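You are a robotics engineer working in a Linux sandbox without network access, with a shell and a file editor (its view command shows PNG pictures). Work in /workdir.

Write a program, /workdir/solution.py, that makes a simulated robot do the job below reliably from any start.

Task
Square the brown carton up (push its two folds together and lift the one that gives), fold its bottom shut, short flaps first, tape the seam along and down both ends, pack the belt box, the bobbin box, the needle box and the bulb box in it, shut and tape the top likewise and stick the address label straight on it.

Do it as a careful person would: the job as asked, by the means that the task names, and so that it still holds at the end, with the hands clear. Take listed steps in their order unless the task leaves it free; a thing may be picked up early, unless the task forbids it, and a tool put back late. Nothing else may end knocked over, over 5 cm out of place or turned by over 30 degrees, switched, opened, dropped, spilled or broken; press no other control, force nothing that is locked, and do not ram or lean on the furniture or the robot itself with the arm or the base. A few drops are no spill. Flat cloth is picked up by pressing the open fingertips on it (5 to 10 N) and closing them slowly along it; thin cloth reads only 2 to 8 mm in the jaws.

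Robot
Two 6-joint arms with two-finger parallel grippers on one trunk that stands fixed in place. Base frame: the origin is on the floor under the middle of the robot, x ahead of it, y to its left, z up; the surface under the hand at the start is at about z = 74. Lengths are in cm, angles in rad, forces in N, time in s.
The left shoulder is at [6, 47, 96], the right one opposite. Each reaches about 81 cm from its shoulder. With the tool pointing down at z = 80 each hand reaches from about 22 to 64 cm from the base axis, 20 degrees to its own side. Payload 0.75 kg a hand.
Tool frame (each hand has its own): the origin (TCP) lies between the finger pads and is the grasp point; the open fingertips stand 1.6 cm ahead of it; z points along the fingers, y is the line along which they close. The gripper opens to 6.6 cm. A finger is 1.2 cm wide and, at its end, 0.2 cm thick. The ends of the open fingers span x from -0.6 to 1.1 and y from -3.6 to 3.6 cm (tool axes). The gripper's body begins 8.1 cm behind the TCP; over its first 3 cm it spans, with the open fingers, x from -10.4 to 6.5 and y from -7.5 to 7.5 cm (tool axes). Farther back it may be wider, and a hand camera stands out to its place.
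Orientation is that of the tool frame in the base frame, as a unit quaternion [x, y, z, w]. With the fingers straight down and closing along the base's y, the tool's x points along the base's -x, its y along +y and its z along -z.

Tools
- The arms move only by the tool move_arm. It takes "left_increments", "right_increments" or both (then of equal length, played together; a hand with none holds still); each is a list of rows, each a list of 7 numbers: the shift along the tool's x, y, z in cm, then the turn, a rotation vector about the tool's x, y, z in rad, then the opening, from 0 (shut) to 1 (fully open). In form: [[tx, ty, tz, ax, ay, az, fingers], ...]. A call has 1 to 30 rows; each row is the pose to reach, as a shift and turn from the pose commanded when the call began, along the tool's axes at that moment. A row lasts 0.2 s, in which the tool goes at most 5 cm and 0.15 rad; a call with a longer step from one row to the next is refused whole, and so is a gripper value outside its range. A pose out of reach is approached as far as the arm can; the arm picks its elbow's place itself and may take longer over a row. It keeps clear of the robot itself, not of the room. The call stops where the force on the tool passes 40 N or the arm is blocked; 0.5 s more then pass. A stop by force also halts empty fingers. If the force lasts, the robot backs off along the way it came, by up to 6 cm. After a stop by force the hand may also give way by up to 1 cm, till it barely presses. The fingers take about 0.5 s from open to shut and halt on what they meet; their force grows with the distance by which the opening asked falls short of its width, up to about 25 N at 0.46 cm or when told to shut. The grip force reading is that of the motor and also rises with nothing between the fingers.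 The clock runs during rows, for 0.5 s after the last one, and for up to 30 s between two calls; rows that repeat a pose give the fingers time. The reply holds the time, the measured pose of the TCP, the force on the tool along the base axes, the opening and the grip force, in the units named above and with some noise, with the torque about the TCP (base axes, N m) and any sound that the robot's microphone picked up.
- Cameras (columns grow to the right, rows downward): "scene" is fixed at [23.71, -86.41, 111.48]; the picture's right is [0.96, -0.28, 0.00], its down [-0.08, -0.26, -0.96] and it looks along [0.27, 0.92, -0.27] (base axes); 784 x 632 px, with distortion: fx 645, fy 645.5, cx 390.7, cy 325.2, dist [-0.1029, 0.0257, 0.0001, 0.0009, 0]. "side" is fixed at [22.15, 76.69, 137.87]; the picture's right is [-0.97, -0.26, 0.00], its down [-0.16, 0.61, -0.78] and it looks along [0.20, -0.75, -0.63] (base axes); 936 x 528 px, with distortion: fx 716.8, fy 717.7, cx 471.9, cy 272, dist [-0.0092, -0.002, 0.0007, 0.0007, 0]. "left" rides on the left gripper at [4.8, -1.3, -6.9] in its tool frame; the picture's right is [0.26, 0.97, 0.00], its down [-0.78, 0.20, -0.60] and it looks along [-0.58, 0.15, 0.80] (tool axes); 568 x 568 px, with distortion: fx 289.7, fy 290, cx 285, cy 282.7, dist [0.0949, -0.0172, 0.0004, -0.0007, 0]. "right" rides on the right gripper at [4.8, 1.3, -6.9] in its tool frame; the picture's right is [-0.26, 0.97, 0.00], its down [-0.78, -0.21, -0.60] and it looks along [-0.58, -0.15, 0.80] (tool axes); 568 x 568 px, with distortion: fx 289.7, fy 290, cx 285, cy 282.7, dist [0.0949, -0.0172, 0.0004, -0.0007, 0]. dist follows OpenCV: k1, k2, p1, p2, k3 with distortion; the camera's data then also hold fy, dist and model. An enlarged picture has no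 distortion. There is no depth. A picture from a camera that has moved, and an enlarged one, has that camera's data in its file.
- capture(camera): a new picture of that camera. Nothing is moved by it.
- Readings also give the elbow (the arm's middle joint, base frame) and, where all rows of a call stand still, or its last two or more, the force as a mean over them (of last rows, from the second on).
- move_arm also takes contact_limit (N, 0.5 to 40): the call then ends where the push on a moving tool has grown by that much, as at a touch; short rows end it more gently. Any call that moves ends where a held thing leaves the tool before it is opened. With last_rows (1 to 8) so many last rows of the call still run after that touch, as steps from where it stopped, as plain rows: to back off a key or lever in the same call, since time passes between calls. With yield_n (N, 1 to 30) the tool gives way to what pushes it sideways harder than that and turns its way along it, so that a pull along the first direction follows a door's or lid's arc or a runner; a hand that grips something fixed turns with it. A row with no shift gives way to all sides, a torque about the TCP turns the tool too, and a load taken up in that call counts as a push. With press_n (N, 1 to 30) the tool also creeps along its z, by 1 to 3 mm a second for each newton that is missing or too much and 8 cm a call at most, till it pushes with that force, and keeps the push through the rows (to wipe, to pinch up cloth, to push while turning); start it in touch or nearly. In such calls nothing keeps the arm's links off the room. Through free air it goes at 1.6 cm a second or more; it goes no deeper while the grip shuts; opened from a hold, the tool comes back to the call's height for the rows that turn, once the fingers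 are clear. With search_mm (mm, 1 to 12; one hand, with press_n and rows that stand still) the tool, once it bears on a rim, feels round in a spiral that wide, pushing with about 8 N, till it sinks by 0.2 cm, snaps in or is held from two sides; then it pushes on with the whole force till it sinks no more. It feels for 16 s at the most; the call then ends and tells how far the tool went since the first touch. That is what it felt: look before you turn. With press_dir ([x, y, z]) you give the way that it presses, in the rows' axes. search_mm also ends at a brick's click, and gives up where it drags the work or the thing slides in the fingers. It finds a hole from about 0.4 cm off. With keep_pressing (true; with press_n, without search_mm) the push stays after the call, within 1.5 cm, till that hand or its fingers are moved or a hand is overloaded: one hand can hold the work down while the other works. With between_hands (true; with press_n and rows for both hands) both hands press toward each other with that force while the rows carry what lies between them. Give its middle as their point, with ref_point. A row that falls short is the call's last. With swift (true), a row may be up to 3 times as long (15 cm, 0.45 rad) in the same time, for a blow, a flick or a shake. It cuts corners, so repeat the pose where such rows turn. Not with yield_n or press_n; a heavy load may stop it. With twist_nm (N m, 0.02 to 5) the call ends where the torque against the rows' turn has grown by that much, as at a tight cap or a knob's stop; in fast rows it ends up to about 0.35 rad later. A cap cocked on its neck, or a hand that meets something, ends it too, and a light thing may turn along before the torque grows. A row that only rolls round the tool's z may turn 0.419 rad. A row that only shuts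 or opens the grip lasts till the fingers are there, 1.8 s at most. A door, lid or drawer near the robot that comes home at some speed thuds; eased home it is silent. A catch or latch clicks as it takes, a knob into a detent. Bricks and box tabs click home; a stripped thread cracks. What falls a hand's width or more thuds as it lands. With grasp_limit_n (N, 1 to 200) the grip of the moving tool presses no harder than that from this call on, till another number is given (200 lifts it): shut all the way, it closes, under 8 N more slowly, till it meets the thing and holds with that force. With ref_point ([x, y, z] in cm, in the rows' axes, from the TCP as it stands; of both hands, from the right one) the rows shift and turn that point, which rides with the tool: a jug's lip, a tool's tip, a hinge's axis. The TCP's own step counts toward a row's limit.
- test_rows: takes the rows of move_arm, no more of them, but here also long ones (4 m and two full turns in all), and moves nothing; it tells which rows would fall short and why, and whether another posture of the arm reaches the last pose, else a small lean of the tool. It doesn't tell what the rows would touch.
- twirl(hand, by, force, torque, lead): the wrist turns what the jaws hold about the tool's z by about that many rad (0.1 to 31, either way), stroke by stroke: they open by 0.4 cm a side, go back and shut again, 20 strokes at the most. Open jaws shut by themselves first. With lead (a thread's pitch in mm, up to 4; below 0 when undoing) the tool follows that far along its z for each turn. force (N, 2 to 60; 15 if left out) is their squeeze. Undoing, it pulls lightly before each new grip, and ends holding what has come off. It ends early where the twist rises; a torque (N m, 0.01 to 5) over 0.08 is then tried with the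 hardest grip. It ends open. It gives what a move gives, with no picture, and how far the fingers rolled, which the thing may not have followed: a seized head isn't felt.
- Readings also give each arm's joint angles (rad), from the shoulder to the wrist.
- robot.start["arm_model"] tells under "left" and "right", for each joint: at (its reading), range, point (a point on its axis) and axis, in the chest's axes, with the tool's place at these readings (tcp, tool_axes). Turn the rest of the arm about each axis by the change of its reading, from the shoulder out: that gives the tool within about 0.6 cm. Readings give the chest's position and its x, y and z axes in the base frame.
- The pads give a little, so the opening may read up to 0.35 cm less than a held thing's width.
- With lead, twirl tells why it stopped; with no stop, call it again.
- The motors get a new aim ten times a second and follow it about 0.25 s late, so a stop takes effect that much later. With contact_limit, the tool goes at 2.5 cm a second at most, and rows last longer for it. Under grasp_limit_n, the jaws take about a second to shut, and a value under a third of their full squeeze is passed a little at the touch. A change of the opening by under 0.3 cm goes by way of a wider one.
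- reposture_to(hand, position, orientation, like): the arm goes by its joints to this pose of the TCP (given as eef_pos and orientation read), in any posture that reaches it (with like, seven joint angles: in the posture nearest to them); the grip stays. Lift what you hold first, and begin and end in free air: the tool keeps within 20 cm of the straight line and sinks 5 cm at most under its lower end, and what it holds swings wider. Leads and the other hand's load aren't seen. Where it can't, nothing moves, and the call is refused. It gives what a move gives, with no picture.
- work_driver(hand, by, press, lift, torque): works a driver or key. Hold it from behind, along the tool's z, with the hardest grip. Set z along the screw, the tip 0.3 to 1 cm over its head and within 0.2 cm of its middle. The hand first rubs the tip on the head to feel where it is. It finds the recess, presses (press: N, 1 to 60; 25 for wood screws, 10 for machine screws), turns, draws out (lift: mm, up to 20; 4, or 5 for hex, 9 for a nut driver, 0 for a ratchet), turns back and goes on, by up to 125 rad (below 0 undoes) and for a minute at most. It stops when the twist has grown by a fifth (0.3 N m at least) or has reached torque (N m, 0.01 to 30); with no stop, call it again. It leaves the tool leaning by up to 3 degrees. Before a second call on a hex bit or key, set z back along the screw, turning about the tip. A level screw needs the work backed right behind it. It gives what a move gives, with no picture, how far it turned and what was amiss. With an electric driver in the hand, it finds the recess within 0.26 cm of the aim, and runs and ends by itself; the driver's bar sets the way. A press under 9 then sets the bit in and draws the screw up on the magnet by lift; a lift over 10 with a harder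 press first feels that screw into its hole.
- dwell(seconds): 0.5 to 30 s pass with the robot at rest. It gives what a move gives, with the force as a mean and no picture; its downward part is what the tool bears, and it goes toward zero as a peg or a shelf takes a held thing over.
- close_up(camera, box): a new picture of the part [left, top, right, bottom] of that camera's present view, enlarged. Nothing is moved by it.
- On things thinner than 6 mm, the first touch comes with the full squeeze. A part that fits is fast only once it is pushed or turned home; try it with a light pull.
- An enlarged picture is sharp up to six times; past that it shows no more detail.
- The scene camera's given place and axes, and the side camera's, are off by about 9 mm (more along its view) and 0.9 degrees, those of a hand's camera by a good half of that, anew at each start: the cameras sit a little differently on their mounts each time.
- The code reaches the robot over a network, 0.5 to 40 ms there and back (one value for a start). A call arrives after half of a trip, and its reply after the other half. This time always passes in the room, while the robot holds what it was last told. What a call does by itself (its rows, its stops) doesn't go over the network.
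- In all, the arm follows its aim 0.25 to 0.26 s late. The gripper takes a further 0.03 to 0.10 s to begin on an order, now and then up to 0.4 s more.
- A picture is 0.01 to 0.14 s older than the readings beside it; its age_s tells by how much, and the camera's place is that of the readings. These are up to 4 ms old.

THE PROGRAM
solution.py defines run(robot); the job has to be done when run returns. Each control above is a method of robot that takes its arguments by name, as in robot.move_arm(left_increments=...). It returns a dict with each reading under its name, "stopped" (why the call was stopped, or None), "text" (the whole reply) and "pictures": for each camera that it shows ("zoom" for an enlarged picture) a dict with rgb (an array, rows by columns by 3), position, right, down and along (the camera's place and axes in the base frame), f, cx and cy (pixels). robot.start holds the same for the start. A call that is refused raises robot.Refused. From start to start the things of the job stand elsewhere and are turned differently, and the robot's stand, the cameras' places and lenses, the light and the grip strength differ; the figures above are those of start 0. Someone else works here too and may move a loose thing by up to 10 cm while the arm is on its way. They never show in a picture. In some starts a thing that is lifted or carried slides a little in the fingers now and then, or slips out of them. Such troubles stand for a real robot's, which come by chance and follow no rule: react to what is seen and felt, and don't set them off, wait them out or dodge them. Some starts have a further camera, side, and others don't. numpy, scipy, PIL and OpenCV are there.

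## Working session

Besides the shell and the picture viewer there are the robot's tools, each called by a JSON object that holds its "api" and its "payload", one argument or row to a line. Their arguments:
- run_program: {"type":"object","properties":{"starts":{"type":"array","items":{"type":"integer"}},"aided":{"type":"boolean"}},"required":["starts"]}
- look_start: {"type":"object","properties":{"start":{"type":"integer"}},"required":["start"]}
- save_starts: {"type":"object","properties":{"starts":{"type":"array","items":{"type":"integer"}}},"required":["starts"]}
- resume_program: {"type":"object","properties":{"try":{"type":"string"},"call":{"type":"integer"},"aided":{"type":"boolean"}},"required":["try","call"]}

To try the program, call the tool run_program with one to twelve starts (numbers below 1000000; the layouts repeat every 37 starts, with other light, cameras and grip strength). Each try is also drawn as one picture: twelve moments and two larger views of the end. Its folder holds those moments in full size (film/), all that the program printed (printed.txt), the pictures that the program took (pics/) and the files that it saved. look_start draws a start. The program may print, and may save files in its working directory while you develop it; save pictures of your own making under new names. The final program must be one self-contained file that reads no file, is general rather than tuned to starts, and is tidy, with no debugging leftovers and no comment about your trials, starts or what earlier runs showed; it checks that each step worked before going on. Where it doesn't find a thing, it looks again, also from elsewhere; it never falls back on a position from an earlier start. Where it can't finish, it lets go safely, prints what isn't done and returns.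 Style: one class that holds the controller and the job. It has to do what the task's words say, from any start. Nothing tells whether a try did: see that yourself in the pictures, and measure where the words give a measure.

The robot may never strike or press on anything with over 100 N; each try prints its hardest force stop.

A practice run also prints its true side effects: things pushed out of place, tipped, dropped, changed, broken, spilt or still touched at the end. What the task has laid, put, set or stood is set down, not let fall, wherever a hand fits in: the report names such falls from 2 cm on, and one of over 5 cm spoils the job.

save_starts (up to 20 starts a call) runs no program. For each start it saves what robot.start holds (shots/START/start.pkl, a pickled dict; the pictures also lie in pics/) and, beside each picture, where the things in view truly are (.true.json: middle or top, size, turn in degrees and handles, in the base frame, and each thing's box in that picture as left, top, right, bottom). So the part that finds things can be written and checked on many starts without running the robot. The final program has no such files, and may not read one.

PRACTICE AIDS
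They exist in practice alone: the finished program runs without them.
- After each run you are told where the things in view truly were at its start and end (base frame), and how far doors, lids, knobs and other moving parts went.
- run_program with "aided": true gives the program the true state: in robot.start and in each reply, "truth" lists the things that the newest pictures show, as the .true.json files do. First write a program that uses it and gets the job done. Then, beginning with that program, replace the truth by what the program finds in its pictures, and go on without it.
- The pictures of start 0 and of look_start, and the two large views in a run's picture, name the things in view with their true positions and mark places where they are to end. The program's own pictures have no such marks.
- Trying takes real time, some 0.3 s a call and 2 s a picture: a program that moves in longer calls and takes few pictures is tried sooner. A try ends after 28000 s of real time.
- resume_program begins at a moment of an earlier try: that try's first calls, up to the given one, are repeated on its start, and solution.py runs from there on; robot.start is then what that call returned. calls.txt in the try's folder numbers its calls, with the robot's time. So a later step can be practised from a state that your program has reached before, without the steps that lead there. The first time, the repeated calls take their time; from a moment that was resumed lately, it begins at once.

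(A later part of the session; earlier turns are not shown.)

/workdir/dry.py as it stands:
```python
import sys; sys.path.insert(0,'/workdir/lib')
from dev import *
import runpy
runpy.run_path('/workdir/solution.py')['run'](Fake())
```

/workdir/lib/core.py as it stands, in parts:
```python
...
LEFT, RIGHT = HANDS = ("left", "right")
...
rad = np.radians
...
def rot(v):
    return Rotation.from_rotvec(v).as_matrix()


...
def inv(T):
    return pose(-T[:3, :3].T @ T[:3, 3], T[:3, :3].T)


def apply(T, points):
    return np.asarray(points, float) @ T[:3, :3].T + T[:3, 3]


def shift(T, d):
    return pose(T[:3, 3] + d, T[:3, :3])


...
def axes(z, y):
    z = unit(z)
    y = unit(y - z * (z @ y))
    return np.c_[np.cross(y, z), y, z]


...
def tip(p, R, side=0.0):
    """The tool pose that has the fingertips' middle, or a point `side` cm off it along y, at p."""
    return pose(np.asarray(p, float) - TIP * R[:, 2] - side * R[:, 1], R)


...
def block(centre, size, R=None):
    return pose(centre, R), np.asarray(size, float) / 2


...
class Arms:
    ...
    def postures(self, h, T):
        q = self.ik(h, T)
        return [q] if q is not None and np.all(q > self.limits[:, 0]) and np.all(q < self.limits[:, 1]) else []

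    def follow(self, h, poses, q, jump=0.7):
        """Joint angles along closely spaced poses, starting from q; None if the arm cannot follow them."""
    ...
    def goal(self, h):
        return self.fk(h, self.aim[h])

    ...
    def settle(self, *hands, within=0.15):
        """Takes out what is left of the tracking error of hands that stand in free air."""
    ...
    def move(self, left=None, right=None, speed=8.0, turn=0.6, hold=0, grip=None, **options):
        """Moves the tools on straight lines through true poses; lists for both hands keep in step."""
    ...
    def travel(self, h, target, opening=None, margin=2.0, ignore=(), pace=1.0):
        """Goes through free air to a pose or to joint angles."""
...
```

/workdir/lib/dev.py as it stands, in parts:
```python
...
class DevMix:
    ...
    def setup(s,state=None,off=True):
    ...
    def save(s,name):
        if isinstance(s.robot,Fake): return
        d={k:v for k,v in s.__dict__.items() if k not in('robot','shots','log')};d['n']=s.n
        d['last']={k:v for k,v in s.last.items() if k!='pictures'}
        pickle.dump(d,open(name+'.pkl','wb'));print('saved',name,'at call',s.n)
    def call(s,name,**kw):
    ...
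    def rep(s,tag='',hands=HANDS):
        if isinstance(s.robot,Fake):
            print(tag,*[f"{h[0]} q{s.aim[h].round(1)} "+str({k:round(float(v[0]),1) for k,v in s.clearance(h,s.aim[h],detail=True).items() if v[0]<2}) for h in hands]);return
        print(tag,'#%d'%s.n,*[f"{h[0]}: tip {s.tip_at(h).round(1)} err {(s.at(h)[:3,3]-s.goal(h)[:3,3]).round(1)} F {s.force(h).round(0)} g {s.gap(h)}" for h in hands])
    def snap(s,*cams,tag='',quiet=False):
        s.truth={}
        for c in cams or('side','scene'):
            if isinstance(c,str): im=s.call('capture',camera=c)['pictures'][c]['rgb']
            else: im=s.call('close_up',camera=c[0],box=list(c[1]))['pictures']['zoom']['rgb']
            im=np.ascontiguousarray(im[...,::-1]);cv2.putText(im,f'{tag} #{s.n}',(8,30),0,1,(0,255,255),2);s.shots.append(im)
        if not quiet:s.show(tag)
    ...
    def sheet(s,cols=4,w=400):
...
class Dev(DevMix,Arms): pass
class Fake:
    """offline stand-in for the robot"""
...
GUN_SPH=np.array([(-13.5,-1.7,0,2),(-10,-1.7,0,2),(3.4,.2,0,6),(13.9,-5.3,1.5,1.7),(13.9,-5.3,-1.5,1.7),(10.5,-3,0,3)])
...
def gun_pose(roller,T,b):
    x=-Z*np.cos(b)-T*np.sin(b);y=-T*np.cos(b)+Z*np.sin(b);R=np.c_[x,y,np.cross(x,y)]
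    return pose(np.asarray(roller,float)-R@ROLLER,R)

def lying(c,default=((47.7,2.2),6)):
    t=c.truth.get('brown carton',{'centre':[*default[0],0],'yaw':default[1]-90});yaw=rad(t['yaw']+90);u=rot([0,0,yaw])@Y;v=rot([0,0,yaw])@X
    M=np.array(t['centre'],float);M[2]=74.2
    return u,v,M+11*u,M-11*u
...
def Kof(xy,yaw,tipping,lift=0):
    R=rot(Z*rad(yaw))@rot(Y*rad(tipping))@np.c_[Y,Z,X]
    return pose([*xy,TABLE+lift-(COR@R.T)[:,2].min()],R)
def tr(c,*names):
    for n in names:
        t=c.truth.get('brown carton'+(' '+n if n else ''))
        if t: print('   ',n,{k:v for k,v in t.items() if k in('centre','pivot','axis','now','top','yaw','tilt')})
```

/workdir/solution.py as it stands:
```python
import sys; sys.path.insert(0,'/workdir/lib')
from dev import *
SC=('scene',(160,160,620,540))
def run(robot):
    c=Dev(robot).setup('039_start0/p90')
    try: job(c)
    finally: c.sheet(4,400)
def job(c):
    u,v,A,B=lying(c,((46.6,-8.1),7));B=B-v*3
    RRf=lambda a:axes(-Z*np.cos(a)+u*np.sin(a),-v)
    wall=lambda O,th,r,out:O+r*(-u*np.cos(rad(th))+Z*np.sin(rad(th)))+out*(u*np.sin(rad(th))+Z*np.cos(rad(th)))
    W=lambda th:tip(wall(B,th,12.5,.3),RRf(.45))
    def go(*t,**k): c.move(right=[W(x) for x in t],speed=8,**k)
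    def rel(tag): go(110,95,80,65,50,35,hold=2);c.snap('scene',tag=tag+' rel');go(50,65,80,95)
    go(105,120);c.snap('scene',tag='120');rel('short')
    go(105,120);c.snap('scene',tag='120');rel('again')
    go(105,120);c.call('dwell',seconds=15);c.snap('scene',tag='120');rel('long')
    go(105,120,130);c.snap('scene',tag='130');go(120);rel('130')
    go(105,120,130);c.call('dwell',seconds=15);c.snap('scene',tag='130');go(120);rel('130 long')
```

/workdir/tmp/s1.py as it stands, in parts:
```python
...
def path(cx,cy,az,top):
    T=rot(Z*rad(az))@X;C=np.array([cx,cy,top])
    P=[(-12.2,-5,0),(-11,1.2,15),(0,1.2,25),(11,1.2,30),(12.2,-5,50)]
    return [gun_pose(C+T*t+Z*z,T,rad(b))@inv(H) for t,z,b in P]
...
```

{"api": "resume_program", "payload": {
  "try": "039_start0",
  "call": 48,
  "aided": true
}}

```text
start 0: the program ran to its end; ended at 138 s after 29 calls; force stops 0; side effects: pk carton right is still touched; pk carton front bottom is still touched; picture: runs/042_start0/film.png
truly, at the start (base frame, cm): brown carton middle [46.5, 1.4, 74.2], turned -87.0 degrees; belt box middle [52.2, 27.6, 75.9], turned -84.0 degrees; brown carton inside top [42.0, 1.1, 81.8], turned -87.0 degrees; bobbin box middle [43.8, 26.5, 75.8], turned -89.0 degrees; needle box middle [33.5, 30.6, 75.6], turned 2.0 degrees; bulb box middle [34.1, 22.1, 76.1], turned 7.0 degrees; address label middle [67.2, -27.2, 81.5], turned -101.0 degrees; brown carton back bottom flap middle [38.5, -14.1, 75.1], turned to 0.0 degrees (shut 90.0, open 0.0); brown carton right bottom flap middle [39.0, -17.6, 74.4], turned to -0.0 degrees (shut 90.0, open 0.0); brown carton back wall middle [47.3, -13.6, 75.1], turned to 178.0 degrees (shut 90.0, open 0.0);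 brown carton front bottom flap middle [37.6, 0.9, 74.2], turned to 0.0 degrees (shut 90.0, open 0.0); brown carton right wall middle [47.5, -17.1, 74.4], turned to 2.0 degrees (shut 90.0, open 0.0); brown carton left bottom flap middle [37.8, 4.4, 74.8], turned to 0.0 degrees (shut 90.0, open 0.0); order tray middle [42.3, 26.9, 74.6], turned -86.0 degrees; brown carton left wall middle [46.3, 4.9, 74.8], turned to 2.0 degrees (shut 90.0, open 0.0); brown carton back top flap middle [56.2, -13.1, 75.1], turned to 0.0 degrees (shut 90.0, open 0.0)
truly, at the end (base frame, cm): brown carton middle [47.0, -7.7, 74.2], turned -81.0 degrees; belt box middle [52.2, 27.6, 75.9], turned -84.0 degrees; brown carton inside top [42.5, -8.3, 81.8], turned -81.0 degrees; bobbin box middle [43.8, 26.5, 75.8], turned -89.0 degrees; needle box middle [33.5, 30.6, 75.6], turned 2.0 degrees; bulb box middle [34.1, 22.1, 76.1], turned 7.0 degrees; address label middle [67.2, -27.2, 81.5], turned -101.0 degrees; brown carton front bottom flap middle [38.2, -9.0, 74.2], turned to -0.1 degrees (shut 90.0, open 0.0); brown carton right wall middle [48.4, -17.4, 81.8], turned to 100.4 degrees (shut 90.0, open 0.0); brown carton right bottom flap middle [40.0, -18.7, 81.8], turned to 0.1 degrees (shut 90.0, open 0.0); brown carton right top flap middle [56.8, -16.1, 81.8], turned to 0.0 degrees (shut 90.0, open 0.0); brown carton back wall middle [46.5, -5.0, 89.3], turned to 79.6 degrees (shut 90.0, open 0.0); brown carton back bottom flap middle [37.8, -6.3, 89.4], turned to -1.3 degrees (shut 90.0, open 0.0); brown carton left bottom flap middle [36.7, 3.0, 81.8], turned to 6.2 degrees (shut 90.0, open 0.0); brown carton back top flap middle [55.3, -3.6, 89.3], turned to 0.0 degrees (shut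 90.0, open 0.0); brown carton left wall middle [45.1, 4.7, 81.7], turned to 100.4 degrees (shut 90.0, open 0.0)
truly, parts that move: brown carton back bottom flap turns from 90 (shut) to 0 (open) degrees: 0 at the start, -3.4 to 0 on the way, -1.3 at the end; brown carton right bottom flap turns from 90 (shut) to 0 (open) degrees: -0 at the start, -0 to 0.1 on the way, 0.1 at the end; brown carton back wall turns from 90 (shut) to 0 (open) degrees: 178 at the start, 46.5 to 178 on the way, 79.6 at the end; brown carton front bottom flap turns from 90 (shut) to 0 (open) degrees: 0 at the start, -1.1 to 0.5 on the way, -0.1 at the end; brown carton right wall turns from 90 (shut) to 0 (open) degrees: 2 at the start, 2 to 133.5 on the way, 100.4 at the end; brown carton left bottom flap turns from 90 (shut) to 0 (open) degrees: 0 at the start, 0 to 6.6 on the way, 6.2 at the end; brown carton left wall turns from 90 (shut) to 0 (open) degrees: 2 at the start, 2 to 100.4 on the way, 100.4 at the end; brown carton back top flap turns from 90 (shut) to 0 (open) degrees: 0 at the start, 0 to 0 on the way, 0 at the end
   T 120 carton[46.9, -7.7, 74.2]y-81.0t0 bbf:-1.8 ftf:1.3 lbf:6.6 rw:123.9
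   T short rel carton[46.9, -7.7, 74.2]y-81.0t0 bbf:-1.3 lbf:6.5 lw:76.6 rw:76.6 pe gun[42.5, -39.0, 76.9]y-13.0t0
   T 120 carton[46.9, -7.7, 74.2]y-81.0t0 bbf:-1.7 ftf:1.3 lbf:6.5 rw:124.1
   T again rel carton[46.9, -7.7, 74.2]y-81.0t0 bbf:-1.3 lbf:6.3 lw:76.4 rw:76.4 pe gun[42.5, -39.0, 76.9]y-13.0t0
   T 120 carton[46.9, -7.7, 74.2]y-81.0t0 bbf:-1.7 ftf:1.2 lbf:6.2 rw:124.9
   T long rel carton[46.9, -7.7, 74.2]y-81.0t0 bbf:-1.3 lbf:6.2 lw:77.6 rw:77.6 pe gun[42.5, -39.0, 76.9]y-13.0t0
   T 130 carton[46.9, -7.7, 74.2]y-81.0t0 bbf:-3.4 fbf:-1.1 ftf:1.2 lbf:6.2 rw:132.7
   T 130 rel carton[46.9, -7.7, 74.2]y-81.0t0 bbf:-1.3 lbf:6.2 lw:81.3 rw:81.3 pe gun[42.5, -39.0, 76.9]y-13.0t0
   T 130 carton[47.0, -7.7, 74.2]y-81.0t0 bbf:-3.1 fbf:-0.8 ftf:1.2 lbf:6.2 rw:133.5
   T 130 long rel carton[47.0, -7.7, 74.2]y-81.0t0 bbf:-1.3 lbf:6.2 lw:90.1 rw:90.1 pe gun[42.5, -39.0, 76.9]y-13.0t0
```

```bash
cd /workdir; python - <<'EOF'
s=open('solution.py').read()
i=s.index("    go(105,120);c.snap")
s=s[:i]+"""    def rel(tag): go(120,110,95,80,65,50,35,hold=2);c.snap(SC,tag=tag+' rel');c.call('dwell',seconds=5);c.snap('scene');c.shots.pop();go(50,65,80,95)
    for t in (15,15,30):
        go(105,120,130);c.call('dwell',seconds=t);c.snap('scene',tag='130');c.shots.pop();rel(str(t))
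    go(80,65,50,35,hold=2);c.snap(SC)
"""
open('solution.py','w').write(s)
EOF
python dry.py
```

```text
(no output)
```

{"api": "resume_program", "payload": {
  "try": "039_start0",
  "call": 48,
  "aided": true
}}

```text
start 0: the program ran to its end; ended at 173 s after 26 calls; force stops 0; side effects: pk carton front bottom is still touched; picture: runs/043_start0/film.png
truly, at the start (base frame, cm): brown carton middle [46.5, 1.4, 74.2], turned -87.0 degrees; belt box middle [52.2, 27.6, 75.9], turned -84.0 degrees; brown carton inside top [42.0, 1.1, 81.8], turned -87.0 degrees; bobbin box middle [43.8, 26.5, 75.8], turned -89.0 degrees; needle box middle [33.5, 30.6, 75.6], turned 2.0 degrees; bulb box middle [34.1, 22.1, 76.1], turned 7.0 degrees; address label middle [67.2, -27.2, 81.5], turned -101.0 degrees; brown carton back bottom flap middle [38.5, -14.1, 75.1], turned to 0.0 degrees (shut 90.0, open 0.0); brown carton right bottom flap middle [39.0, -17.6, 74.4], turned to -0.0 degrees (shut 90.0, open 0.0); brown carton back wall middle [47.3, -13.6, 75.1], turned to 178.0 degrees (shut 90.0, open 0.0); brown carton front bottom flap middle [37.6, 0.9, 74.2], turned to 0.0 degrees (shut 90.0, open 0.0); brown carton right wall middle [47.5, -17.1, 74.4], turned to 2.0 degrees (shut 90.0, open 0.0); brown carton left bottom flap middle [37.8, 4.4, 74.8], turned to 0.0 degrees (shut 90.0, open 0.0); order tray middle [42.3, 26.9, 74.6], turned -86.0 degrees; brown carton left wall middle [46.3, 4.9, 74.8], turned to 2.0 degrees (shut 90.0, open 0.0); brown carton back top flap middle [56.2, -13.1, 75.1], turned to 0.0 degrees (shut 90.0, open 0.0)
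truly, at the end (base frame, cm): brown carton middle [47.0, -7.6, 74.2], turned -81.0 degrees; belt box middle [52.2, 27.6, 75.9], turned -84.0 degrees; brown carton inside top [42.6, -8.3, 81.8], turned -81.0 degrees; bobbin box middle [43.8, 26.5, 75.8], turned -89.0 degrees; needle box middle [33.5, 30.6, 75.6], turned 2.0 degrees; bulb box middle [34.1, 22.1, 76.1], turned 7.0 degrees; address label middle [67.2, -27.2, 81.5], turned -101.0 degrees; brown carton front bottom flap middle [38.2, -9.0, 74.2], turned to -0.1 degrees (shut 90.0, open 0.0); brown carton right wall middle [48.7, -18.5, 81.9], turned to 91.3 degrees (shut 90.0, open 0.0); brown carton right bottom flap middle [40.3, -19.8, 81.9], turned to 0.1 degrees (shut 90.0, open 0.0); red tape gun middle [42.5, -39.0, 76.9], turned -13.0 degrees; brown carton left bottom flap middle [37.0, 1.9, 81.9], turned to 6.4 degrees (shut 90.0, open 0.0); brown carton back bottom flap middle [38.2, -8.6, 89.6], turned to -1.3 degrees (shut 90.0, open 0.0); brown carton right top flap middle [57.1, -17.1, 81.9], turned to 0.0 degrees (shut 90.0, open 0.0); brown carton left wall middle [45.3, 3.6, 81.9], turned to 91.3 degrees (shut 90.0, open 0.0); brown carton back wall middle [47.0, -7.2, 89.5], turned to 88.7 degrees (shut 90.0, open 0.0)
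truly, parts that move: brown carton back bottom flap turns from 90 (shut) to 0 (open) degrees: 0 at the start, -3.3 to 0 on the way, -1.3 at the end; brown carton right bottom flap turns from 90 (shut) to 0 (open) degrees: -0 at the start, -0 to 0.1 on the way, 0.1 at the end; brown carton back wall turns from 90 (shut) to 0 (open) degrees: 178 at the start, 45.6 to 178 on the way, 88.7 at the end; brown carton front bottom flap turns from 90 (shut) to 0 (open) degrees: 0 at the start, -1 to 0 on the way, -0.1 at the end; brown carton right wall turns from 90 (shut) to 0 (open) degrees: 2 at the start, 2 to 134.4 on the way, 91.3 at the end; brown carton left bottom flap turns from 90 (shut) to 0 (open) degrees: 0 at the start, 0 to 6.6 on the way, 6.4 at the end; brown carton left wall turns from 90 (shut) to 0 (open) degrees: 2 at the start, 2 to 100.9 on the way, 91.3 at the end; brown carton back top flap turns from 90 (shut) to 0 (open) degrees: 0 at the start, 0 to 0 on the way, 0 at the end
   T 130 carton[46.9, -7.7, 74.2]y-81.0t0 bbf:-3 fbf:-0.9 ftf:1.3 lbf:6.6 rw:133.5
   T 15 rel carton[47.0, -7.7, 74.2]y-81.0t0 bbf:-1.3 lbf:6.5 lw:89.7 rw:89.7 pe gun[42.5, -39.0, 76.9]y-13.0t0
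   T  carton[47.0, -7.7, 74.2]y-81.0t0 bbf:-1.3 lbf:6.5 lw:89.7 rw:89.7 pe gun[42.5, -39.0, 76.9]y-13.0t0
   T 130 carton[47.0, -7.7, 74.2]y-81.0t0 bbf:-3.3 fbf:-1 ftf:1.2 lbf:6.5 rw:134.2
   T 15 rel carton[47.0, -7.7, 74.2]y-81.0t0 bbf:-1.3 lbf:6.4 lw:91 rw:91 pe gun[42.5, -39.0, 76.9]y-13.0t0
   T  carton[47.0, -7.7, 74.2]y-81.0t0 bbf:-1.3 lbf:6.4 lw:91 rw:91 pe gun[42.5, -39.0, 76.9]y-13.0t0
   T 130 carton[47.0, -7.6, 74.2]y-81.0t0 bbf:-3 fbf:-1 ftf:1.2 lbf:6.4 rw:134.4
   T 30 rel carton[47.0, -7.6, 74.2]y-81.0t0 bbf:-1.3 lbf:6.4 lw:91.3 rw:91.3 pe gun[42.5, -39.0, 76.9]y-13.0t0
   T  carton[47.0, -7.6, 74.2]y-81.0t0 bbf:-1.3 lbf:6.4 lw:91.3 rw:91.3 pe gun[42.5, -39.0, 76.9]y-13.0t0
   T  carton[47.0, -7.6, 74.2]y-81.0t0 bbf:-1.3 lbf:6.4 lw:91.3 rw:91.3 pe gun[42.5, -39.0, 76.9]y-13.0t0
```

```bash
cd /workdir
cat > solution.py <<'EOF'
import sys; sys.path.insert(0,'/workdir/lib')
from dev import *
SC=('scene',(160,100,600,480));SD=('side',(350,0,750,300))
def run(robot):
    c=Dev(robot).setup('039_start0/p90')
    try: job(c)
    finally: c.sheet(4,400)
def job(c):
    u,v,A,B=lying(c,((46.6,-8.1),7));B=B-v*3
    RRf=lambda a:axes(-Z*np.cos(a)+u*np.sin(a),-v)
    wall=lambda O,th,r,out:O+r*(-u*np.cos(rad(th))+Z*np.sin(rad(th)))+out*(u*np.sin(rad(th))+Z*np.cos(rad(th)))
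    W=lambda th:tip(wall(B,th,12.5,.3),RRf(.45))
    def go(*t,**k): c.move(right=[W(x) for x in t],speed=8,**k)
    go(105,120,130);c.call('dwell',seconds=20);go(120,110,95,80)
    c.solids.pop('carton',0)
    c.move(left=shift(c.goal(LEFT),Z*3-X*1),right=shift(c.goal(RIGHT),Z*8-Y*3),speed=12)
    u,v,A,B=lying(c,((47.0,-7.7),9));M=(A+B)/2
    c.solids['carton']=block(M+Z*7.4,[25.3,22.3,15.3],np.c_[v,u,Z])
    c.solids['tray']=block([42,27,76],[30,20,4]);c.solids['gun']=block([43,-39,77],[31,13,6])
    c.travel(LEFT,tip([30,28,98],axes(-Z+X*.5-Y*.3,Y)),opening=1,margin=1);c.save('square')
    way=[Kof(M[:2]+([39,-5]-M[:2])*s,9*(1-s),90*s,.2) for s in np.linspace(0,1,10)]+[Kof((39,-5),0,90,-.5)]
    R=axes([np.sin(.26),0,np.cos(.26)],-Y);G=lambda d:tip([0,7.5,-12.65+d],R)
    c.travel(RIGHT,way[0]@G(-2),opening=.6,margin=1);c.settle(RIGHT)
    c.move(right=way[0]@G(3),speed=5);c.move(grip={RIGHT:0},hold=2)
    c.move(right=[k@G(3) for k in way[1:]],turn=.5)
    c.move(grip={RIGHT:.4},hold=1);c.move(right=shift(c.goal(RIGHT),Z*5-Y*3));c.snap('scene');c.shots=[];tr(c,'','left bottom flap','right bottom flap');c.save('stand')
    t=c.truth.get('brown carton',{'centre':[31.7,-5,0],'yaw':-90});n=rot(Z*rad(t['yaw']+90))@X;ctr=np.array(t['centre'],float)+n*7.6;ctr[2]=91.3;a=np.cross(Z,n)
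    c.solids['carton']=block(ctr-Z*4.8,[15.3,22.5,25.2])
    def W(h,phi,r,out=.3):
        s=1 if h==RIGHT else -1;f=rad(phi);m=a*s;lam=rad(np.interp(phi,[0,90,135],[45,30,12]))
        return tip(ctr-m*11+n*.5+r*(np.sin(f)*m+np.cos(f)*Z)+out*(np.sin(f)*Z-np.cos(f)*m),axes(-Z+m*np.tan(lam)+n*.15,a))
    for h in HANDS: c.travel(h,W(h,0,6.3,2),opening=0,margin=1)
    c.settle(*HANDS);c.rep('in');c.save('in')
    r=lambda f:np.interp(f,[0,90,135],[6.3,5,4])
    def go(*fs,out=.3): c.move(**{h:[W(h,f,r(f),out) for f in fs] for h in HANDS},speed=5,hold=2)
    for fs in((10,),(20,),(30,45),(60,75,90)):
        go(*fs);c.rep(fs);c.snap(SC,tag=str(fs[-1]))
    c.save('h90');c.snap(SD)
EOF
python dry.py
```

```text
in l q[0.6 0.2 1.8 0.8 0.7 0.1] {'carton': 1.6} r q[ 0.4  0.   2.   0.9  0.9 -0.2] {'carton': 1.6}
(10,) l q[0.7 0.3 1.7 0.7 0.7 0.2] {'carton': -1.2} r q[ 0.5  0.1  1.9  0.8  0.8 -0.1] {'carton': -1.2}
(20,) l q[0.7 0.3 1.6 0.7 0.7 0.3] {'carton': -2.0} r q[0.5 0.1 1.9 0.8 0.8 0. ] {'carton': -2.0}
(30, 45) l q[0.8 0.4 1.5 0.5 0.7 0.4] {'carton': -3.8} r q[0.6 0.2 1.8 0.7 0.8 0.2] {'carton': -3.8}
(60, 75, 90) l q[0.8 0.5 1.5 0.3 0.8 0.6] {'carton': -5.4} r q[0.7 0.2 1.8 0.5 0.7 0.3] {'carton': -5.4}
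```

{"api": "resume_program", "payload": {
  "try": "039_start0",
  "call": 48,
  "aided": true
}}

```text
start 0: the program ran to its end; ended at 130 s after 28 calls; force stops 0; side effects: pk carton left bottom is still touched; pk carton right bottom is still touched; picture: runs/044_start0/film.png
truly, at the start (base frame, cm): brown carton middle [46.5, 1.4, 74.2], turned -87.0 degrees; belt box middle [52.2, 27.6, 75.9], turned -84.0 degrees; brown carton inside top [42.0, 1.1, 81.8], turned -87.0 degrees; bobbin box middle [43.8, 26.5, 75.8], turned -89.0 degrees; needle box middle [33.5, 30.6, 75.6], turned 2.0 degrees; bulb box middle [34.1, 22.1, 76.1], turned 7.0 degrees; address label middle [67.2, -27.2, 81.5], turned -101.0 degrees; brown carton back bottom flap middle [38.5, -14.1, 75.1], turned to 0.0 degrees (shut 90.0, open 0.0); brown carton right bottom flap middle [39.0, -17.6, 74.4], turned to -0.0 degrees (shut 90.0, open 0.0); brown carton back wall middle [47.3, -13.6, 75.1], turned to 178.0 degrees (shut 90.0, open 0.0); brown carton front bottom flap middle [37.6, 0.9, 74.2], turned to 0.0 degrees (shut 90.0, open 0.0); brown carton right wall middle [47.5, -17.1, 74.4], turned to 2.0 degrees (shut 90.0, open 0.0); brown carton left bottom flap middle [37.8, 4.4, 74.8], turned to 0.0 degrees (shut 90.0, open 0.0); order tray middle [42.3, 26.9, 74.6], turned -86.0 degrees; brown carton left wall middle [46.3, 4.9, 74.8], turned to 2.0 degrees (shut 90.0, open 0.0); brown carton back top flap middle [56.2, -13.1, 75.1], turned to 0.0 degrees (shut 90.0, open 0.0)
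truly, at the end (base frame, cm): brown carton middle [32.9, -3.3, 86.6], turned -94.0 degrees; belt box middle [52.2, 27.6, 75.9], turned -84.0 degrees; brown carton inside top [40.6, -3.9, 91.1], turned -94.0 degrees; bobbin box middle [43.8, 26.5, 75.8], turned -89.0 degrees; needle box middle [33.5, 30.6, 75.6], turned 2.0 degrees; bulb box middle [34.1, 22.1, 76.1], turned 7.0 degrees; address label middle [67.2, -27.2, 81.5], turned -101.0 degrees; brown carton left bottom flap middle [41.0, 3.2, 91.0], turned to 94.2 degrees (shut 90.0, open 0.0); brown carton right bottom flap middle [40.1, -11.5, 91.4], turned to 88.5 degrees (shut 90.0, open 0.0); brown carton left wall middle [41.4, 7.0, 86.6], turned to 87.9 degrees (shut 90.0, open 0.0); brown carton right wall middle [39.7, -15.3, 86.6], turned to 87.9 degrees (shut 90.0, open 0.0); brown carton back bottom flap middle [48.2, -5.0, 95.5], turned to -0.7 degrees (shut 90.0, open 0.0); brown carton front bottom flap middle [32.9, -3.3, 95.5], turned to 0.0 degrees (shut 90.0, open 0.0); brown carton back wall middle [48.2, -5.0, 86.6], turned to 92.1 degrees (shut 90.0, open 0.0); brown carton left top flap middle [41.4, 7.0, 78.2], turned to -0.0 degrees (shut 90.0, open 0.0); brown carton right top flap middle [39.7, -15.3, 78.1], turned to 0.1 degrees (shut 90.0, open 0.0)
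truly, parts that move: brown carton back bottom flap turns from 90 (shut) to 0 (open) degrees: 0 at the start, -16.7 to 2.3 on the way, -0.7 at the end; brown carton right bottom flap turns from 90 (shut) to 0 (open) degrees: -0 at the start, -0 to 88.5 on the way, 88.5 at the end; brown carton back wall turns from 90 (shut) to 0 (open) degrees: 178 at the start, 46.3 to 178 on the way, 92.1 at the end; brown carton front bottom flap turns from 90 (shut) to 0 (open) degrees: 0 at the start, -0.9 to 0.1 on the way, 0 at the end; brown carton right wall turns from 90 (shut) to 0 (open) degrees: 2 at the start, 2 to 133.7 on the way, 87.9 at the end; brown carton left bottom flap turns from 90 (shut) to 0 (open) degrees: 0 at the start, 0 to 94.2 on the way, 94.2 at the end; brown carton left wall turns from 90 (shut) to 0 (open) degrees: 2 at the start, 2 to 92.2 on the way, 87.9 at the end; brown carton back top flap turns from 90 (shut) to 0 (open) degrees: 0 at the start, 0 to 0 on the way, -0 at the end
saved square at call 53
   T  carton[32.7, -4.2, 86.6]y-94.0t90 lbf:6.5 lw:87.8 rw:87.8
     {'centre': [32.7, -4.2, 86.6], 'yaw': -94.0, 'tilt': 90}
    left bottom flap {'centre': [41.1, 5.8, 95.1], 'axis': [0.99, -0.1, 0.0], 'pivot': [41.1, 6.2, 91.3], 'now': 6.5}
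    right bottom flap {'centre': [39.6, -16.1, 95.1], 'axis': [-0.99, 0.1, 0.0], 'pivot': [39.6, -16.1, 91.3], 'now': 0.1}
saved stand at call 63
in #67 l: tip [41.7  8.2 97.6] err [ 0. -0. -0.] F [-9.  6. -0.] g 0.0 r: tip [ 39.9 -17.8  97.7] err [ 0.  -0.1  0. ] F [-8. -3.  0.] g 0.0
saved in at call 67
(10,) #68 l: tip [41.8  5.8 97.3] err [ 0.3  0.3 -0.1] F [-9. 10. -1.] g 0.0 r: tip [ 40.3 -15.4  97.5] err [ 0.2 -0.4  0.1] F [-7. -8.  1.] g 0.0
   T 10 carton[32.9, -3.4, 86.7]y-94.0t90 lbf:15 lw:87.8 rbf:7.9 rw:87.8
(20,) #70 l: tip [42.  5. 97.] err [ 0.5  0.5 -0. ] F [-8. 11.  2.] g 0.0 r: tip [ 40.6 -14.5  97.3] err [ 0.4 -0.6  0.3] F [-6. -9.  1.] g 0.0
   T 20 carton[33.2, -3.3, 86.6]y-94.0t90 lbf:23.6 lw:87.8 rbf:16.6 rw:87.8
(30, 45) #72 l: tip [41.9  2.9 95.5] err [0.6 0.4 0. ] F [-9. 12.  2.] g 0.0 r: tip [ 40.9 -12.3  96.1] err [ 0.6 -0.4  0.6] F [-4. -8.  2.] g 0.0
   T 45 carton[33.2, -3.3, 86.6]y-94.0t90 lbf:49.4 lw:87.9 rbf:42.5 rw:87.9
(60, 75, 90) #74 l: tip [41.5  1.4 91.6] err [ 0.3  0.2 -0. ] F [-6.  9.  3.] g 0.0 r: tip [ 40.8 -10.5  92.4] err [0.4 0.2 0.7] F [-3. -4.  3.] g 0.0
   T 90 carton[32.9, -3.3, 86.6]y-94.0t90 bbf:-0.7 lbf:94.2 lw:87.9 rbf:88.5 rw:87.9
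saved h90 at call 75
   T  carton[32.9, -3.3, 86.6]y-94.0t90 bbf:-0.7 lbf:94.2 lw:87.9 rbf:88.5 rw:87.9
```

View /workdir/tmp/m.png

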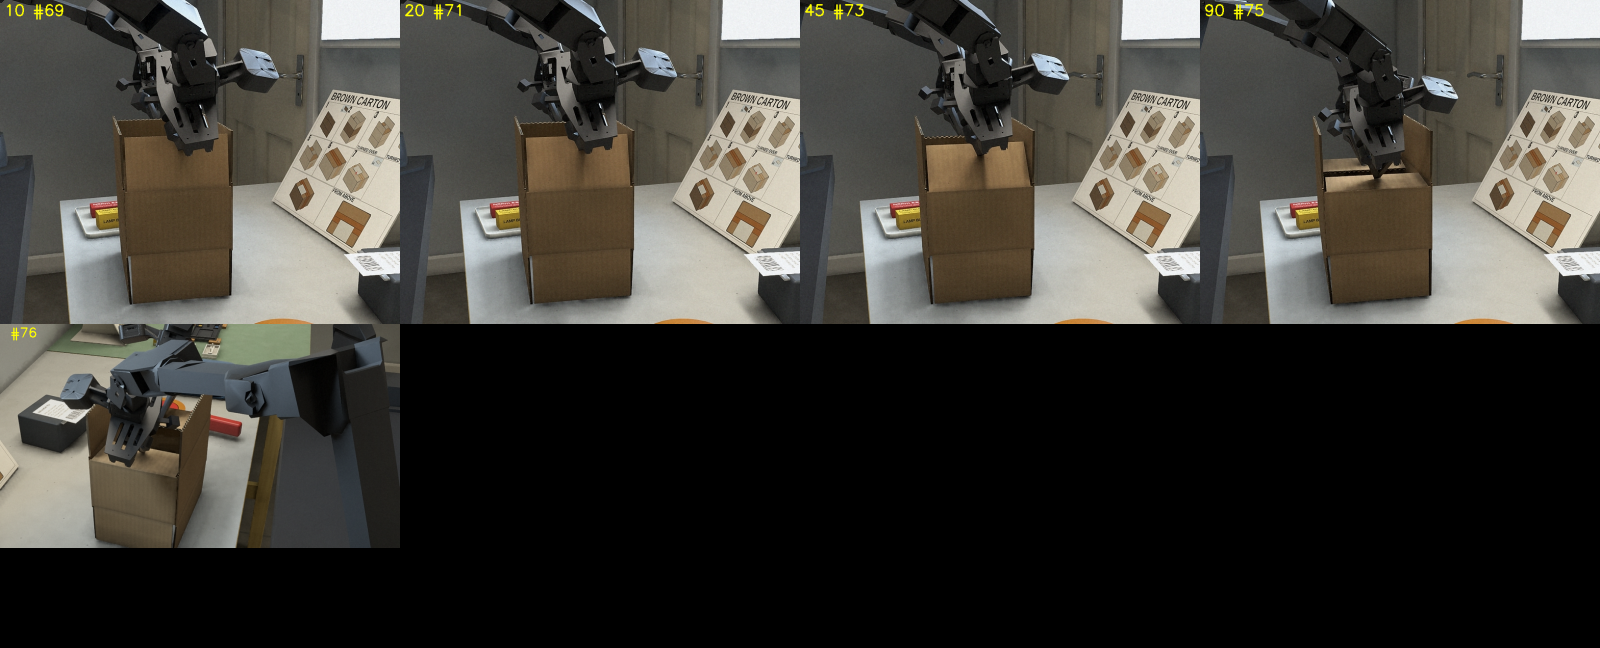

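```bash
cd /workdir
cat > solution.py <<'EOF'
import sys; sys.path.insert(0,'/workdir/lib')
from dev import *
SC=('scene',(160,100,600,480));SD=('side',(350,0,750,300))
def run(robot):
    c=Dev(robot).setup('044_start0/h90')
    try: job(c)
    finally: c.sheet(4,400)
def job(c):
    n=rot(Z*rad(-4))@X;ctr=np.array([32.7,-4.2,91.3])+n*7.6;a=np.cross(Z,n)
    def W(h,phi,r,out=.3):
        s=1 if h==RIGHT else -1;f=rad(phi);m=a*s;lam=rad(np.interp(phi,[0,90,135],[45,30,15]))
        return tip(ctr-m*11+n*np.interp(phi,[90,120],[.5,1.5])+r*(np.sin(f)*m+np.cos(f)*Z)+out*(np.sin(f)*Z-np.cos(f)*m),axes(-Z+m*np.tan(lam)+n*.2,a))
    r=lambda f:np.interp(f,[0,90,135],[6.3,5,4])
    def go(*fs,out=.3): c.move(**{h:[W(h,f,r(f),out) for f in fs] for h in HANDS},speed=6,hold=1)
    def rel(tag): go(75,60,45,30,out=1);c.snap(SC,tag=tag+' rel');go(45,60,75,90)
    rel('90')
    go(90);c.call('dwell',seconds=20);rel('90 long');c.shots.pop()
    go(105,115);c.snap(SC,tag='115');go(100);rel('115')
    go(105,120,135);c.rep(135);c.snap(SC,SD,tag='135');go(120,100);rel('135')
    go(105,120,135);c.call('dwell',seconds=20);c.save('h135');go(120,100);go(75,60,45,out=1);c.snap(SC,tag='135 long');c.save('r135')
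EOF
python dry.py
```

```text
135 l q[0.9 0.6 1.3 0.1 1.  0.7] {'carton': -4.3} r q[0.8 0.3 1.7 0.  0.8 0.8] {'carton': -4.2}
```

{"api": "resume_program", "payload": {
  "try": "044_start0",
  "call": 75,
  "aided": true
}}

```text
start 0: the program ran to its end; ended at 197 s after 26 calls; force stops 0; side effects: none; picture: runs/045_start0/film.png
truly, at the start (base frame, cm): brown carton middle [46.5, 1.4, 74.2], turned -87.0 degrees; belt box middle [52.2, 27.6, 75.9], turned -84.0 degrees; brown carton inside top [42.0, 1.1, 81.8], turned -87.0 degrees; bobbin box middle [43.8, 26.5, 75.8], turned -89.0 degrees; needle box middle [33.5, 30.6, 75.6], turned 2.0 degrees; bulb box middle [34.1, 22.1, 76.1], turned 7.0 degrees; address label middle [67.2, -27.2, 81.5], turned -101.0 degrees; brown carton back bottom flap middle [38.5, -14.1, 75.1], turned to 0.0 degrees (shut 90.0, open 0.0); brown carton right bottom flap middle [39.0, -17.6, 74.4], turned to -0.0 degrees (shut 90.0, open 0.0); brown carton back wall middle [47.3, -13.6, 75.1], turned to 178.0 degrees (shut 90.0, open 0.0); brown carton front bottom flap middle [37.6, 0.9, 74.2], turned to 0.0 degrees (shut 90.0, open 0.0); brown carton right wall middle [47.5, -17.1, 74.4], turned to 2.0 degrees (shut 90.0, open 0.0); brown carton left bottom flap middle [37.8, 4.4, 74.8], turned to 0.0 degrees (shut 90.0, open 0.0); order tray middle [42.3, 26.9, 74.6], turned -86.0 degrees; brown carton left wall middle [46.3, 4.9, 74.8], turned to 2.0 degrees (shut 90.0, open 0.0); brown carton back top flap middle [56.2, -13.1, 75.1], turned to 0.0 degrees (shut 90.0, open 0.0)
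truly, at the end (base frame, cm): brown carton middle [32.9, -3.4, 86.6], turned -94.0 degrees; belt box middle [52.2, 27.6, 75.9], turned -84.0 degrees; brown carton inside top [40.5, -3.9, 91.1], turned -94.0 degrees; bobbin box middle [43.8, 26.5, 75.8], turned -89.0 degrees; needle box middle [33.5, 30.6, 75.6], turned 2.0 degrees; bulb box middle [34.1, 22.1, 76.1], turned 7.0 degrees; address label middle [67.2, -27.2, 81.5], turned -101.0 degrees; brown carton left bottom flap middle [40.9, 3.1, 92.0], turned to 80.3 degrees (shut 90.0, open 0.0); brown carton right bottom flap middle [40.2, -11.7, 92.1], turned to 78.0 degrees (shut 90.0, open 0.0); brown carton left wall middle [41.3, 6.9, 86.6], turned to 87.4 degrees (shut 90.0, open 0.0); brown carton right wall middle [39.8, -15.4, 86.6], turned to 87.4 degrees (shut 90.0, open 0.0); brown carton front bottom flap middle [32.9, -3.4, 95.5], turned to -0.4 degrees (shut 90.0, open 0.0); brown carton back bottom flap middle [48.2, -5.1, 95.5], turned to -0.7 degrees (shut 90.0, open 0.0); brown carton back wall middle [48.2, -5.1, 86.6], turned to 92.6 degrees (shut 90.0, open 0.0); brown carton left top flap middle [41.3, 6.9, 78.2], turned to -0.0 degrees (shut 90.0, open 0.0); brown carton right top flap middle [39.7, -15.4, 78.2], turned to 0.1 degrees (shut 90.0, open 0.0)
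truly, parts that move: brown carton back bottom flap turns from 90 (shut) to 0 (open) degrees: 0 at the start, -16.7 to 2.3 on the way, -0.7 at the end; brown carton right bottom flap turns from 90 (shut) to 0 (open) degrees: -0 at the start, -0 to 129.3 on the way, 78 at the end; brown carton back wall turns from 90 (shut) to 0 (open) degrees: 178 at the start, 46.3 to 178 on the way, 92.6 at the end; brown carton front bottom flap turns from 90 (shut) to 0 (open) degrees: 0 at the start, -0.9 to 0.1 on the way, -0.4 at the end; brown carton right wall turns from 90 (shut) to 0 (open) degrees: 2 at the start, 2 to 133.7 on the way, 87.4 at the end; brown carton left bottom flap turns from 90 (shut) to 0 (open) degrees: 0 at the start, 0 to 133 on the way, 80.3 at the end; brown carton left wall turns from 90 (shut) to 0 (open) degrees: 2 at the start, 2 to 92.2 on the way, 87.4 at the end; brown carton back top flap turns from 90 (shut) to 0 (open) degrees: 0 at the start, 0 to 0 on the way, -0 at the end
   T 90 rel carton[32.7, -3.3, 86.6]y-94.0t90 bbf:-0.7 lbf:47.6 lw:87.9 rbf:44.2 rw:87.9
   T 90 long rel carton[32.6, -3.3, 86.6]y-94.0t90 bbf:-0.7 lbf:56.6 lw:87.4 rbf:54.2 rw:87.4
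   T 115 carton[33.0, -3.4, 86.6]y-94.0t90 bbf:-0.7 lbf:116.4 lw:87.3 rbf:112.4 rw:87.3
   T 115 rel carton[32.7, -3.4, 86.6]y-94.0t90 bbf:-0.7 lbf:62.2 lw:87.4 rbf:59.7 rw:87.4
135 #90 l: tip [42.   2.8 88.5] err [-0.3 -0.4 -0.2] F [-8.  8.  1.] g 0.0 r: tip [ 41.2 -12.2  89.3] err [-0.1  0.6  0.6] F [-5. -4.  2.] g 0.0
   T 135 carton[33.0, -3.4, 86.6]y-94.0t90 bbf:-0.7 lbf:132.2 lw:87.3 rbf:128.4 rw:87.3
   T 135 rel carton[32.8, -3.4, 86.6]y-94.0t90 bbf:-0.7 lbf:68.8 lw:87.5 rbf:66.4 rw:87.5
saved h135 at call 98
   T 135 long carton[32.9, -3.4, 86.6]y-94.0t90 bbf:-0.7 lbf:80.3 lw:87.4 rbf:78 rw:87.4
saved r135 at call 101
```

View /workdir/tmp/m.png

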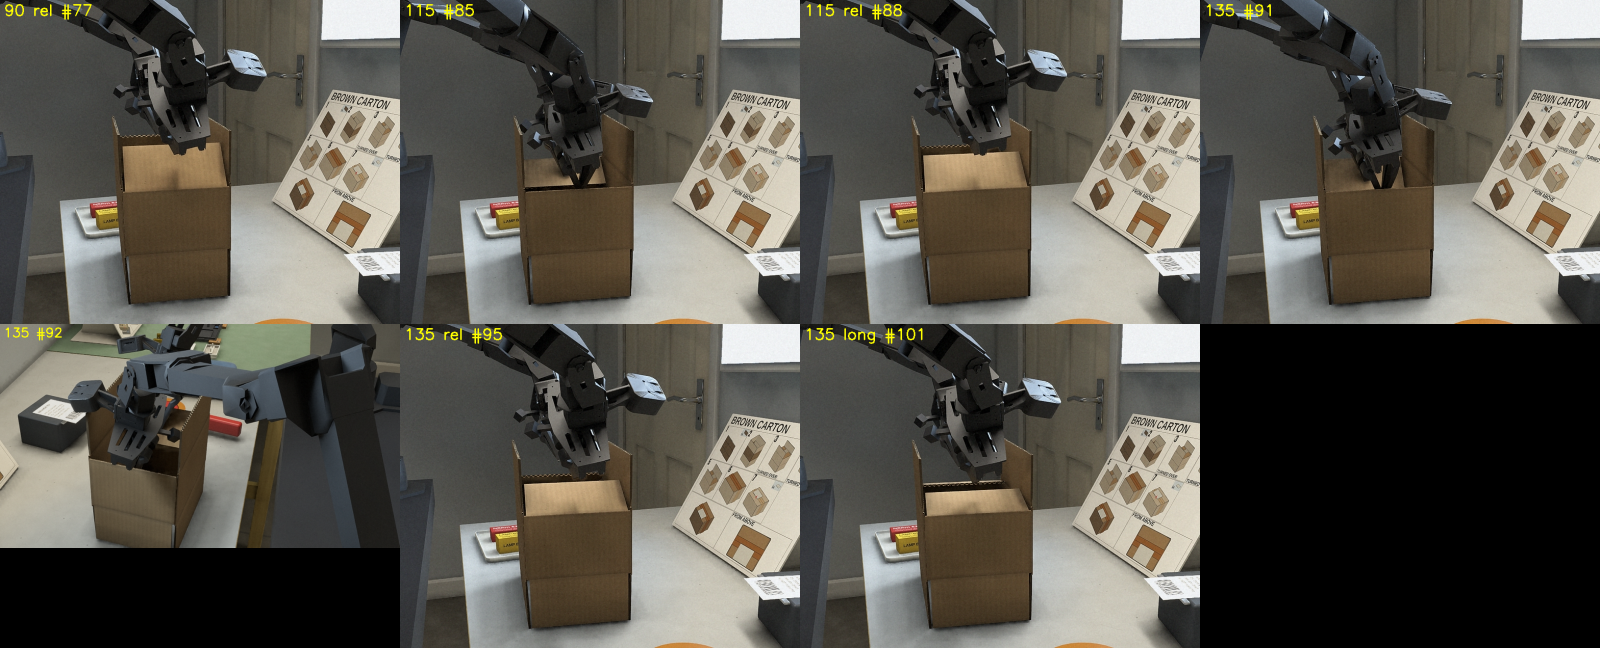

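```bash
cd /workdir
cat > tmp/s1.py <<'EOF'
import sys; sys.path.insert(0,'/workdir/lib')
from dev import *
c=Dev(Fake()).setup('029_start0/air')
H=c.H
c.load[RIGHT]=np.c_[apply(H,GUN_SPH[:,:3]),GUN_SPH[:,3]];c.solids.pop('feeder')
def path(cx,cy,az,top):
    T=rot(Z*rad(az))@X;C=np.array([cx,cy,top])
    P=np.array([(-13.5,-5,0),(-12.2,0,5),(-11,1.2,15),(0,1.2,20),(11,1.2,25),(12.2,0,30),(12.2,-5,35),(13,-5,50)])
    P=np.array([np.interp(np.linspace(0,7,36),range(8),col) for col in P.T]).T
    return [gun_pose(C+T*t+Z*z,T,rad(b))@inv(H) for t,z,b in P]
for top in (91.8,84.8):
  print('top',top,'columns y=0,-5,-10,-15,-20')
  for az in (170,180,190,200):
   for cx in(39,43,47):
    row=[]
    for cy in (0,-5,-10,-15,-20):
        P=path(cx,cy,az,top);q=c.postures(RIGHT,P[0]);Q=c.follow(RIGHT,P,q[0],1.2) if q else None
        row.append('     ' +('far  ' if not q else 'no   ') if Q is None else f"{Q[:,4].min():.1f} j{np.abs(np.diff(Q,axis=0)).max():.1f} ")
    print(az,cx,'|'.join(row))
EOF
python tmp/s1.py; tail -16 runs/028_start0/solution.py
```

```text
top 91.8 columns y=0,-5,-10,-15,-20
170 39      no   |     no   |     no   |     no   |     no   
170 43      far  |     no   |     no   |     no   |     no   
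170 47      far  |     far  |     far  |     far  |     no   
180 39      far  |     far  |     no   |     no   |     no   
180 43      far  |     far  |     far  |     no   |     no   
180 47      far  |     far  |     far  |     far  |     far  
190 39      far  |     far  |     far  |     no   |     no   
190 43      far  |     far  |     far  |     far  |     far  
190 47      far  |     far  |     far  |     far  |     far  
200 39      far  |     far  |     far  |     far  |     far  
200 43      far  |     far  |     far  |     far  |     far  
200 47      far  |     far  |     far  |     far  |     far  
top 84.8 columns y=0,-5,-10,-15,-20
170 39      no   |     no   |     no   |     no   |     no   
170 43      no   |     no   |     no   |     no   |     no   
170 47      far  |     far  |     no   |     no   |     no   
180 39      far  |     no   |     no   |     no   |     no   
180 43      far  |     far  |     no   |     no   |     no   
180 47      far  |     far  |     far  |     far  |     far  
190 39      far  |     far  |     no   |     no   |     no   
190 43      far  |     far  |     far  |     far  |     no   
190 47      far  |     far  |     far  |     far  |     far  
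200 39      far  |     far  |     far  |     far  |     no   
200 43      far  |     far  |     far  |     far  |     far  
200 47      far  |     far  |     far  |     far  |     far  
SC=('scene',(160,160,700,630));SD=('side',(380,40,680,240))
def run(robot):
    c=Dev(robot).setup()
    try: job(c)
    finally: c.sheet(4,400)
def job(c):
    G=pose([42.5,-38.8,76.9],rot(Z*rad(-12)));gx,gy=G[:3,0],G[:3,1]
    c.solids['gun']=block(G[:3,3],[31,13,6],G[:3,:3])
    c.travel(LEFT,pose([30,35,100],axes(-Z,Y)))
    R=axes(-Z+gx*.3,gy);p=apply(G,[-4.8,-1.9,-2.7])
    c.travel(RIGHT,tip(p-R[:,2]*8,R),opening=.8)
    c.move(right=tip(p,R),hold=1);c.rep('down',[RIGHT]);c.save('open')
    c.move(grip={RIGHT:0},hold=4);c.rep('shut',[RIGHT]);print(c.last['right_grip_force']);c.snap(('scene',(330,500,470,620)))
    c.move(right=tip(p+Z*5,R),speed=3,hold=2);c.rep('up',[RIGHT]);c.snap(SC)
    c.move(right=tip(p+Z*10,R),speed=3,hold=2);c.rep('up',[RIGHT]);c.snap(SC)
    c.call('dwell',seconds=4);c.snap(SC);c.save('held')
```

```bash
cd /workdir; ls runs/028_start0/pics runs/029_start0/pics runs/031_start0/pics runs/033_start0/pics runs/026_start0/pics runs/027_start0/pics| grep -v json | tr '\n' ' '; cat mont.py
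```

```text
runs/026_start0/pics: 000_left.png 000_right.png 000_scene.png 000_side.png 003_right.png 006_right.png 009_zoom.png 012_zoom.png 013_right.png  runs/027_start0/pics: 000_left.png 000_right.png 000_scene.png 000_side.png 003_zoom.png 006_zoom.png 008_zoom.png 011_zoom.png 013_zoom.png  runs/028_start0/pics: 000_left.png 000_right.png 000_scene.png 000_side.png 006_zoom.png 008_zoom.png 011_zoom.png 013_zoom.png  runs/029_start0/pics: 014_zoom.png 015_scene.png 019_zoom.png 020_right.png 022_zoom.png 025_zoom.png 026_zoom.png 028_zoom.png 029_zoom.png 030_right.png  runs/031_start0/pics: 023_right.png 028_zoom.png 031_zoom.png 033_zoom.png 034_zoom.png 037_zoom.png 038_zoom.png 040_zoom.png 041_zoom.png  runs/033_start0/pics: 023_right.png 028_zoom.png 030_zoom.png 031_zoom.png 034_zoom.png 037_zoom.png 040_zoom.png 042_zoom.png import sys,cv2,numpy as np
def mont(files,out,cols,w=None):
    ims=[cv2.imread(f) if isinstance(f,str) else f for f in files]
    if w: ims=[cv2.resize(i,(w,int(i.shape[0]*w/i.shape[1])),interpolation=cv2.INTER_AREA) for i in ims]
    H=max(i.shape[0] for i in ims);W=max(i.shape[1] for i in ims)
    rows=(len(ims)+cols-1)//cols
    M=np.zeros((rows*H,cols*W,3),np.uint8)
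    for k,i in enumerate(ims):
        M[k//cols*H:k//cols*H+i.shape[0],k%cols*W:k%cols*W+i.shape[1]]=i
    cv2.imwrite(out,M)
if __name__=='__main__':
    mont(sys.argv[4:],sys.argv[1],int(sys.argv[2]),int(sys.argv[3]))
```

```bash
cd /workdir; python mont.py tmp/g.png 3 520 runs/026_start0/pics/003_right.png runs/026_start0/pics/006_right.png runs/028_start0/pics/006_zoom.png runs/028_start0/pics/013_zoom.png runs/031_start0/pics/031_zoom.png runs/029_start0/pics/019_zoom.png
```

```text
(no output)
```

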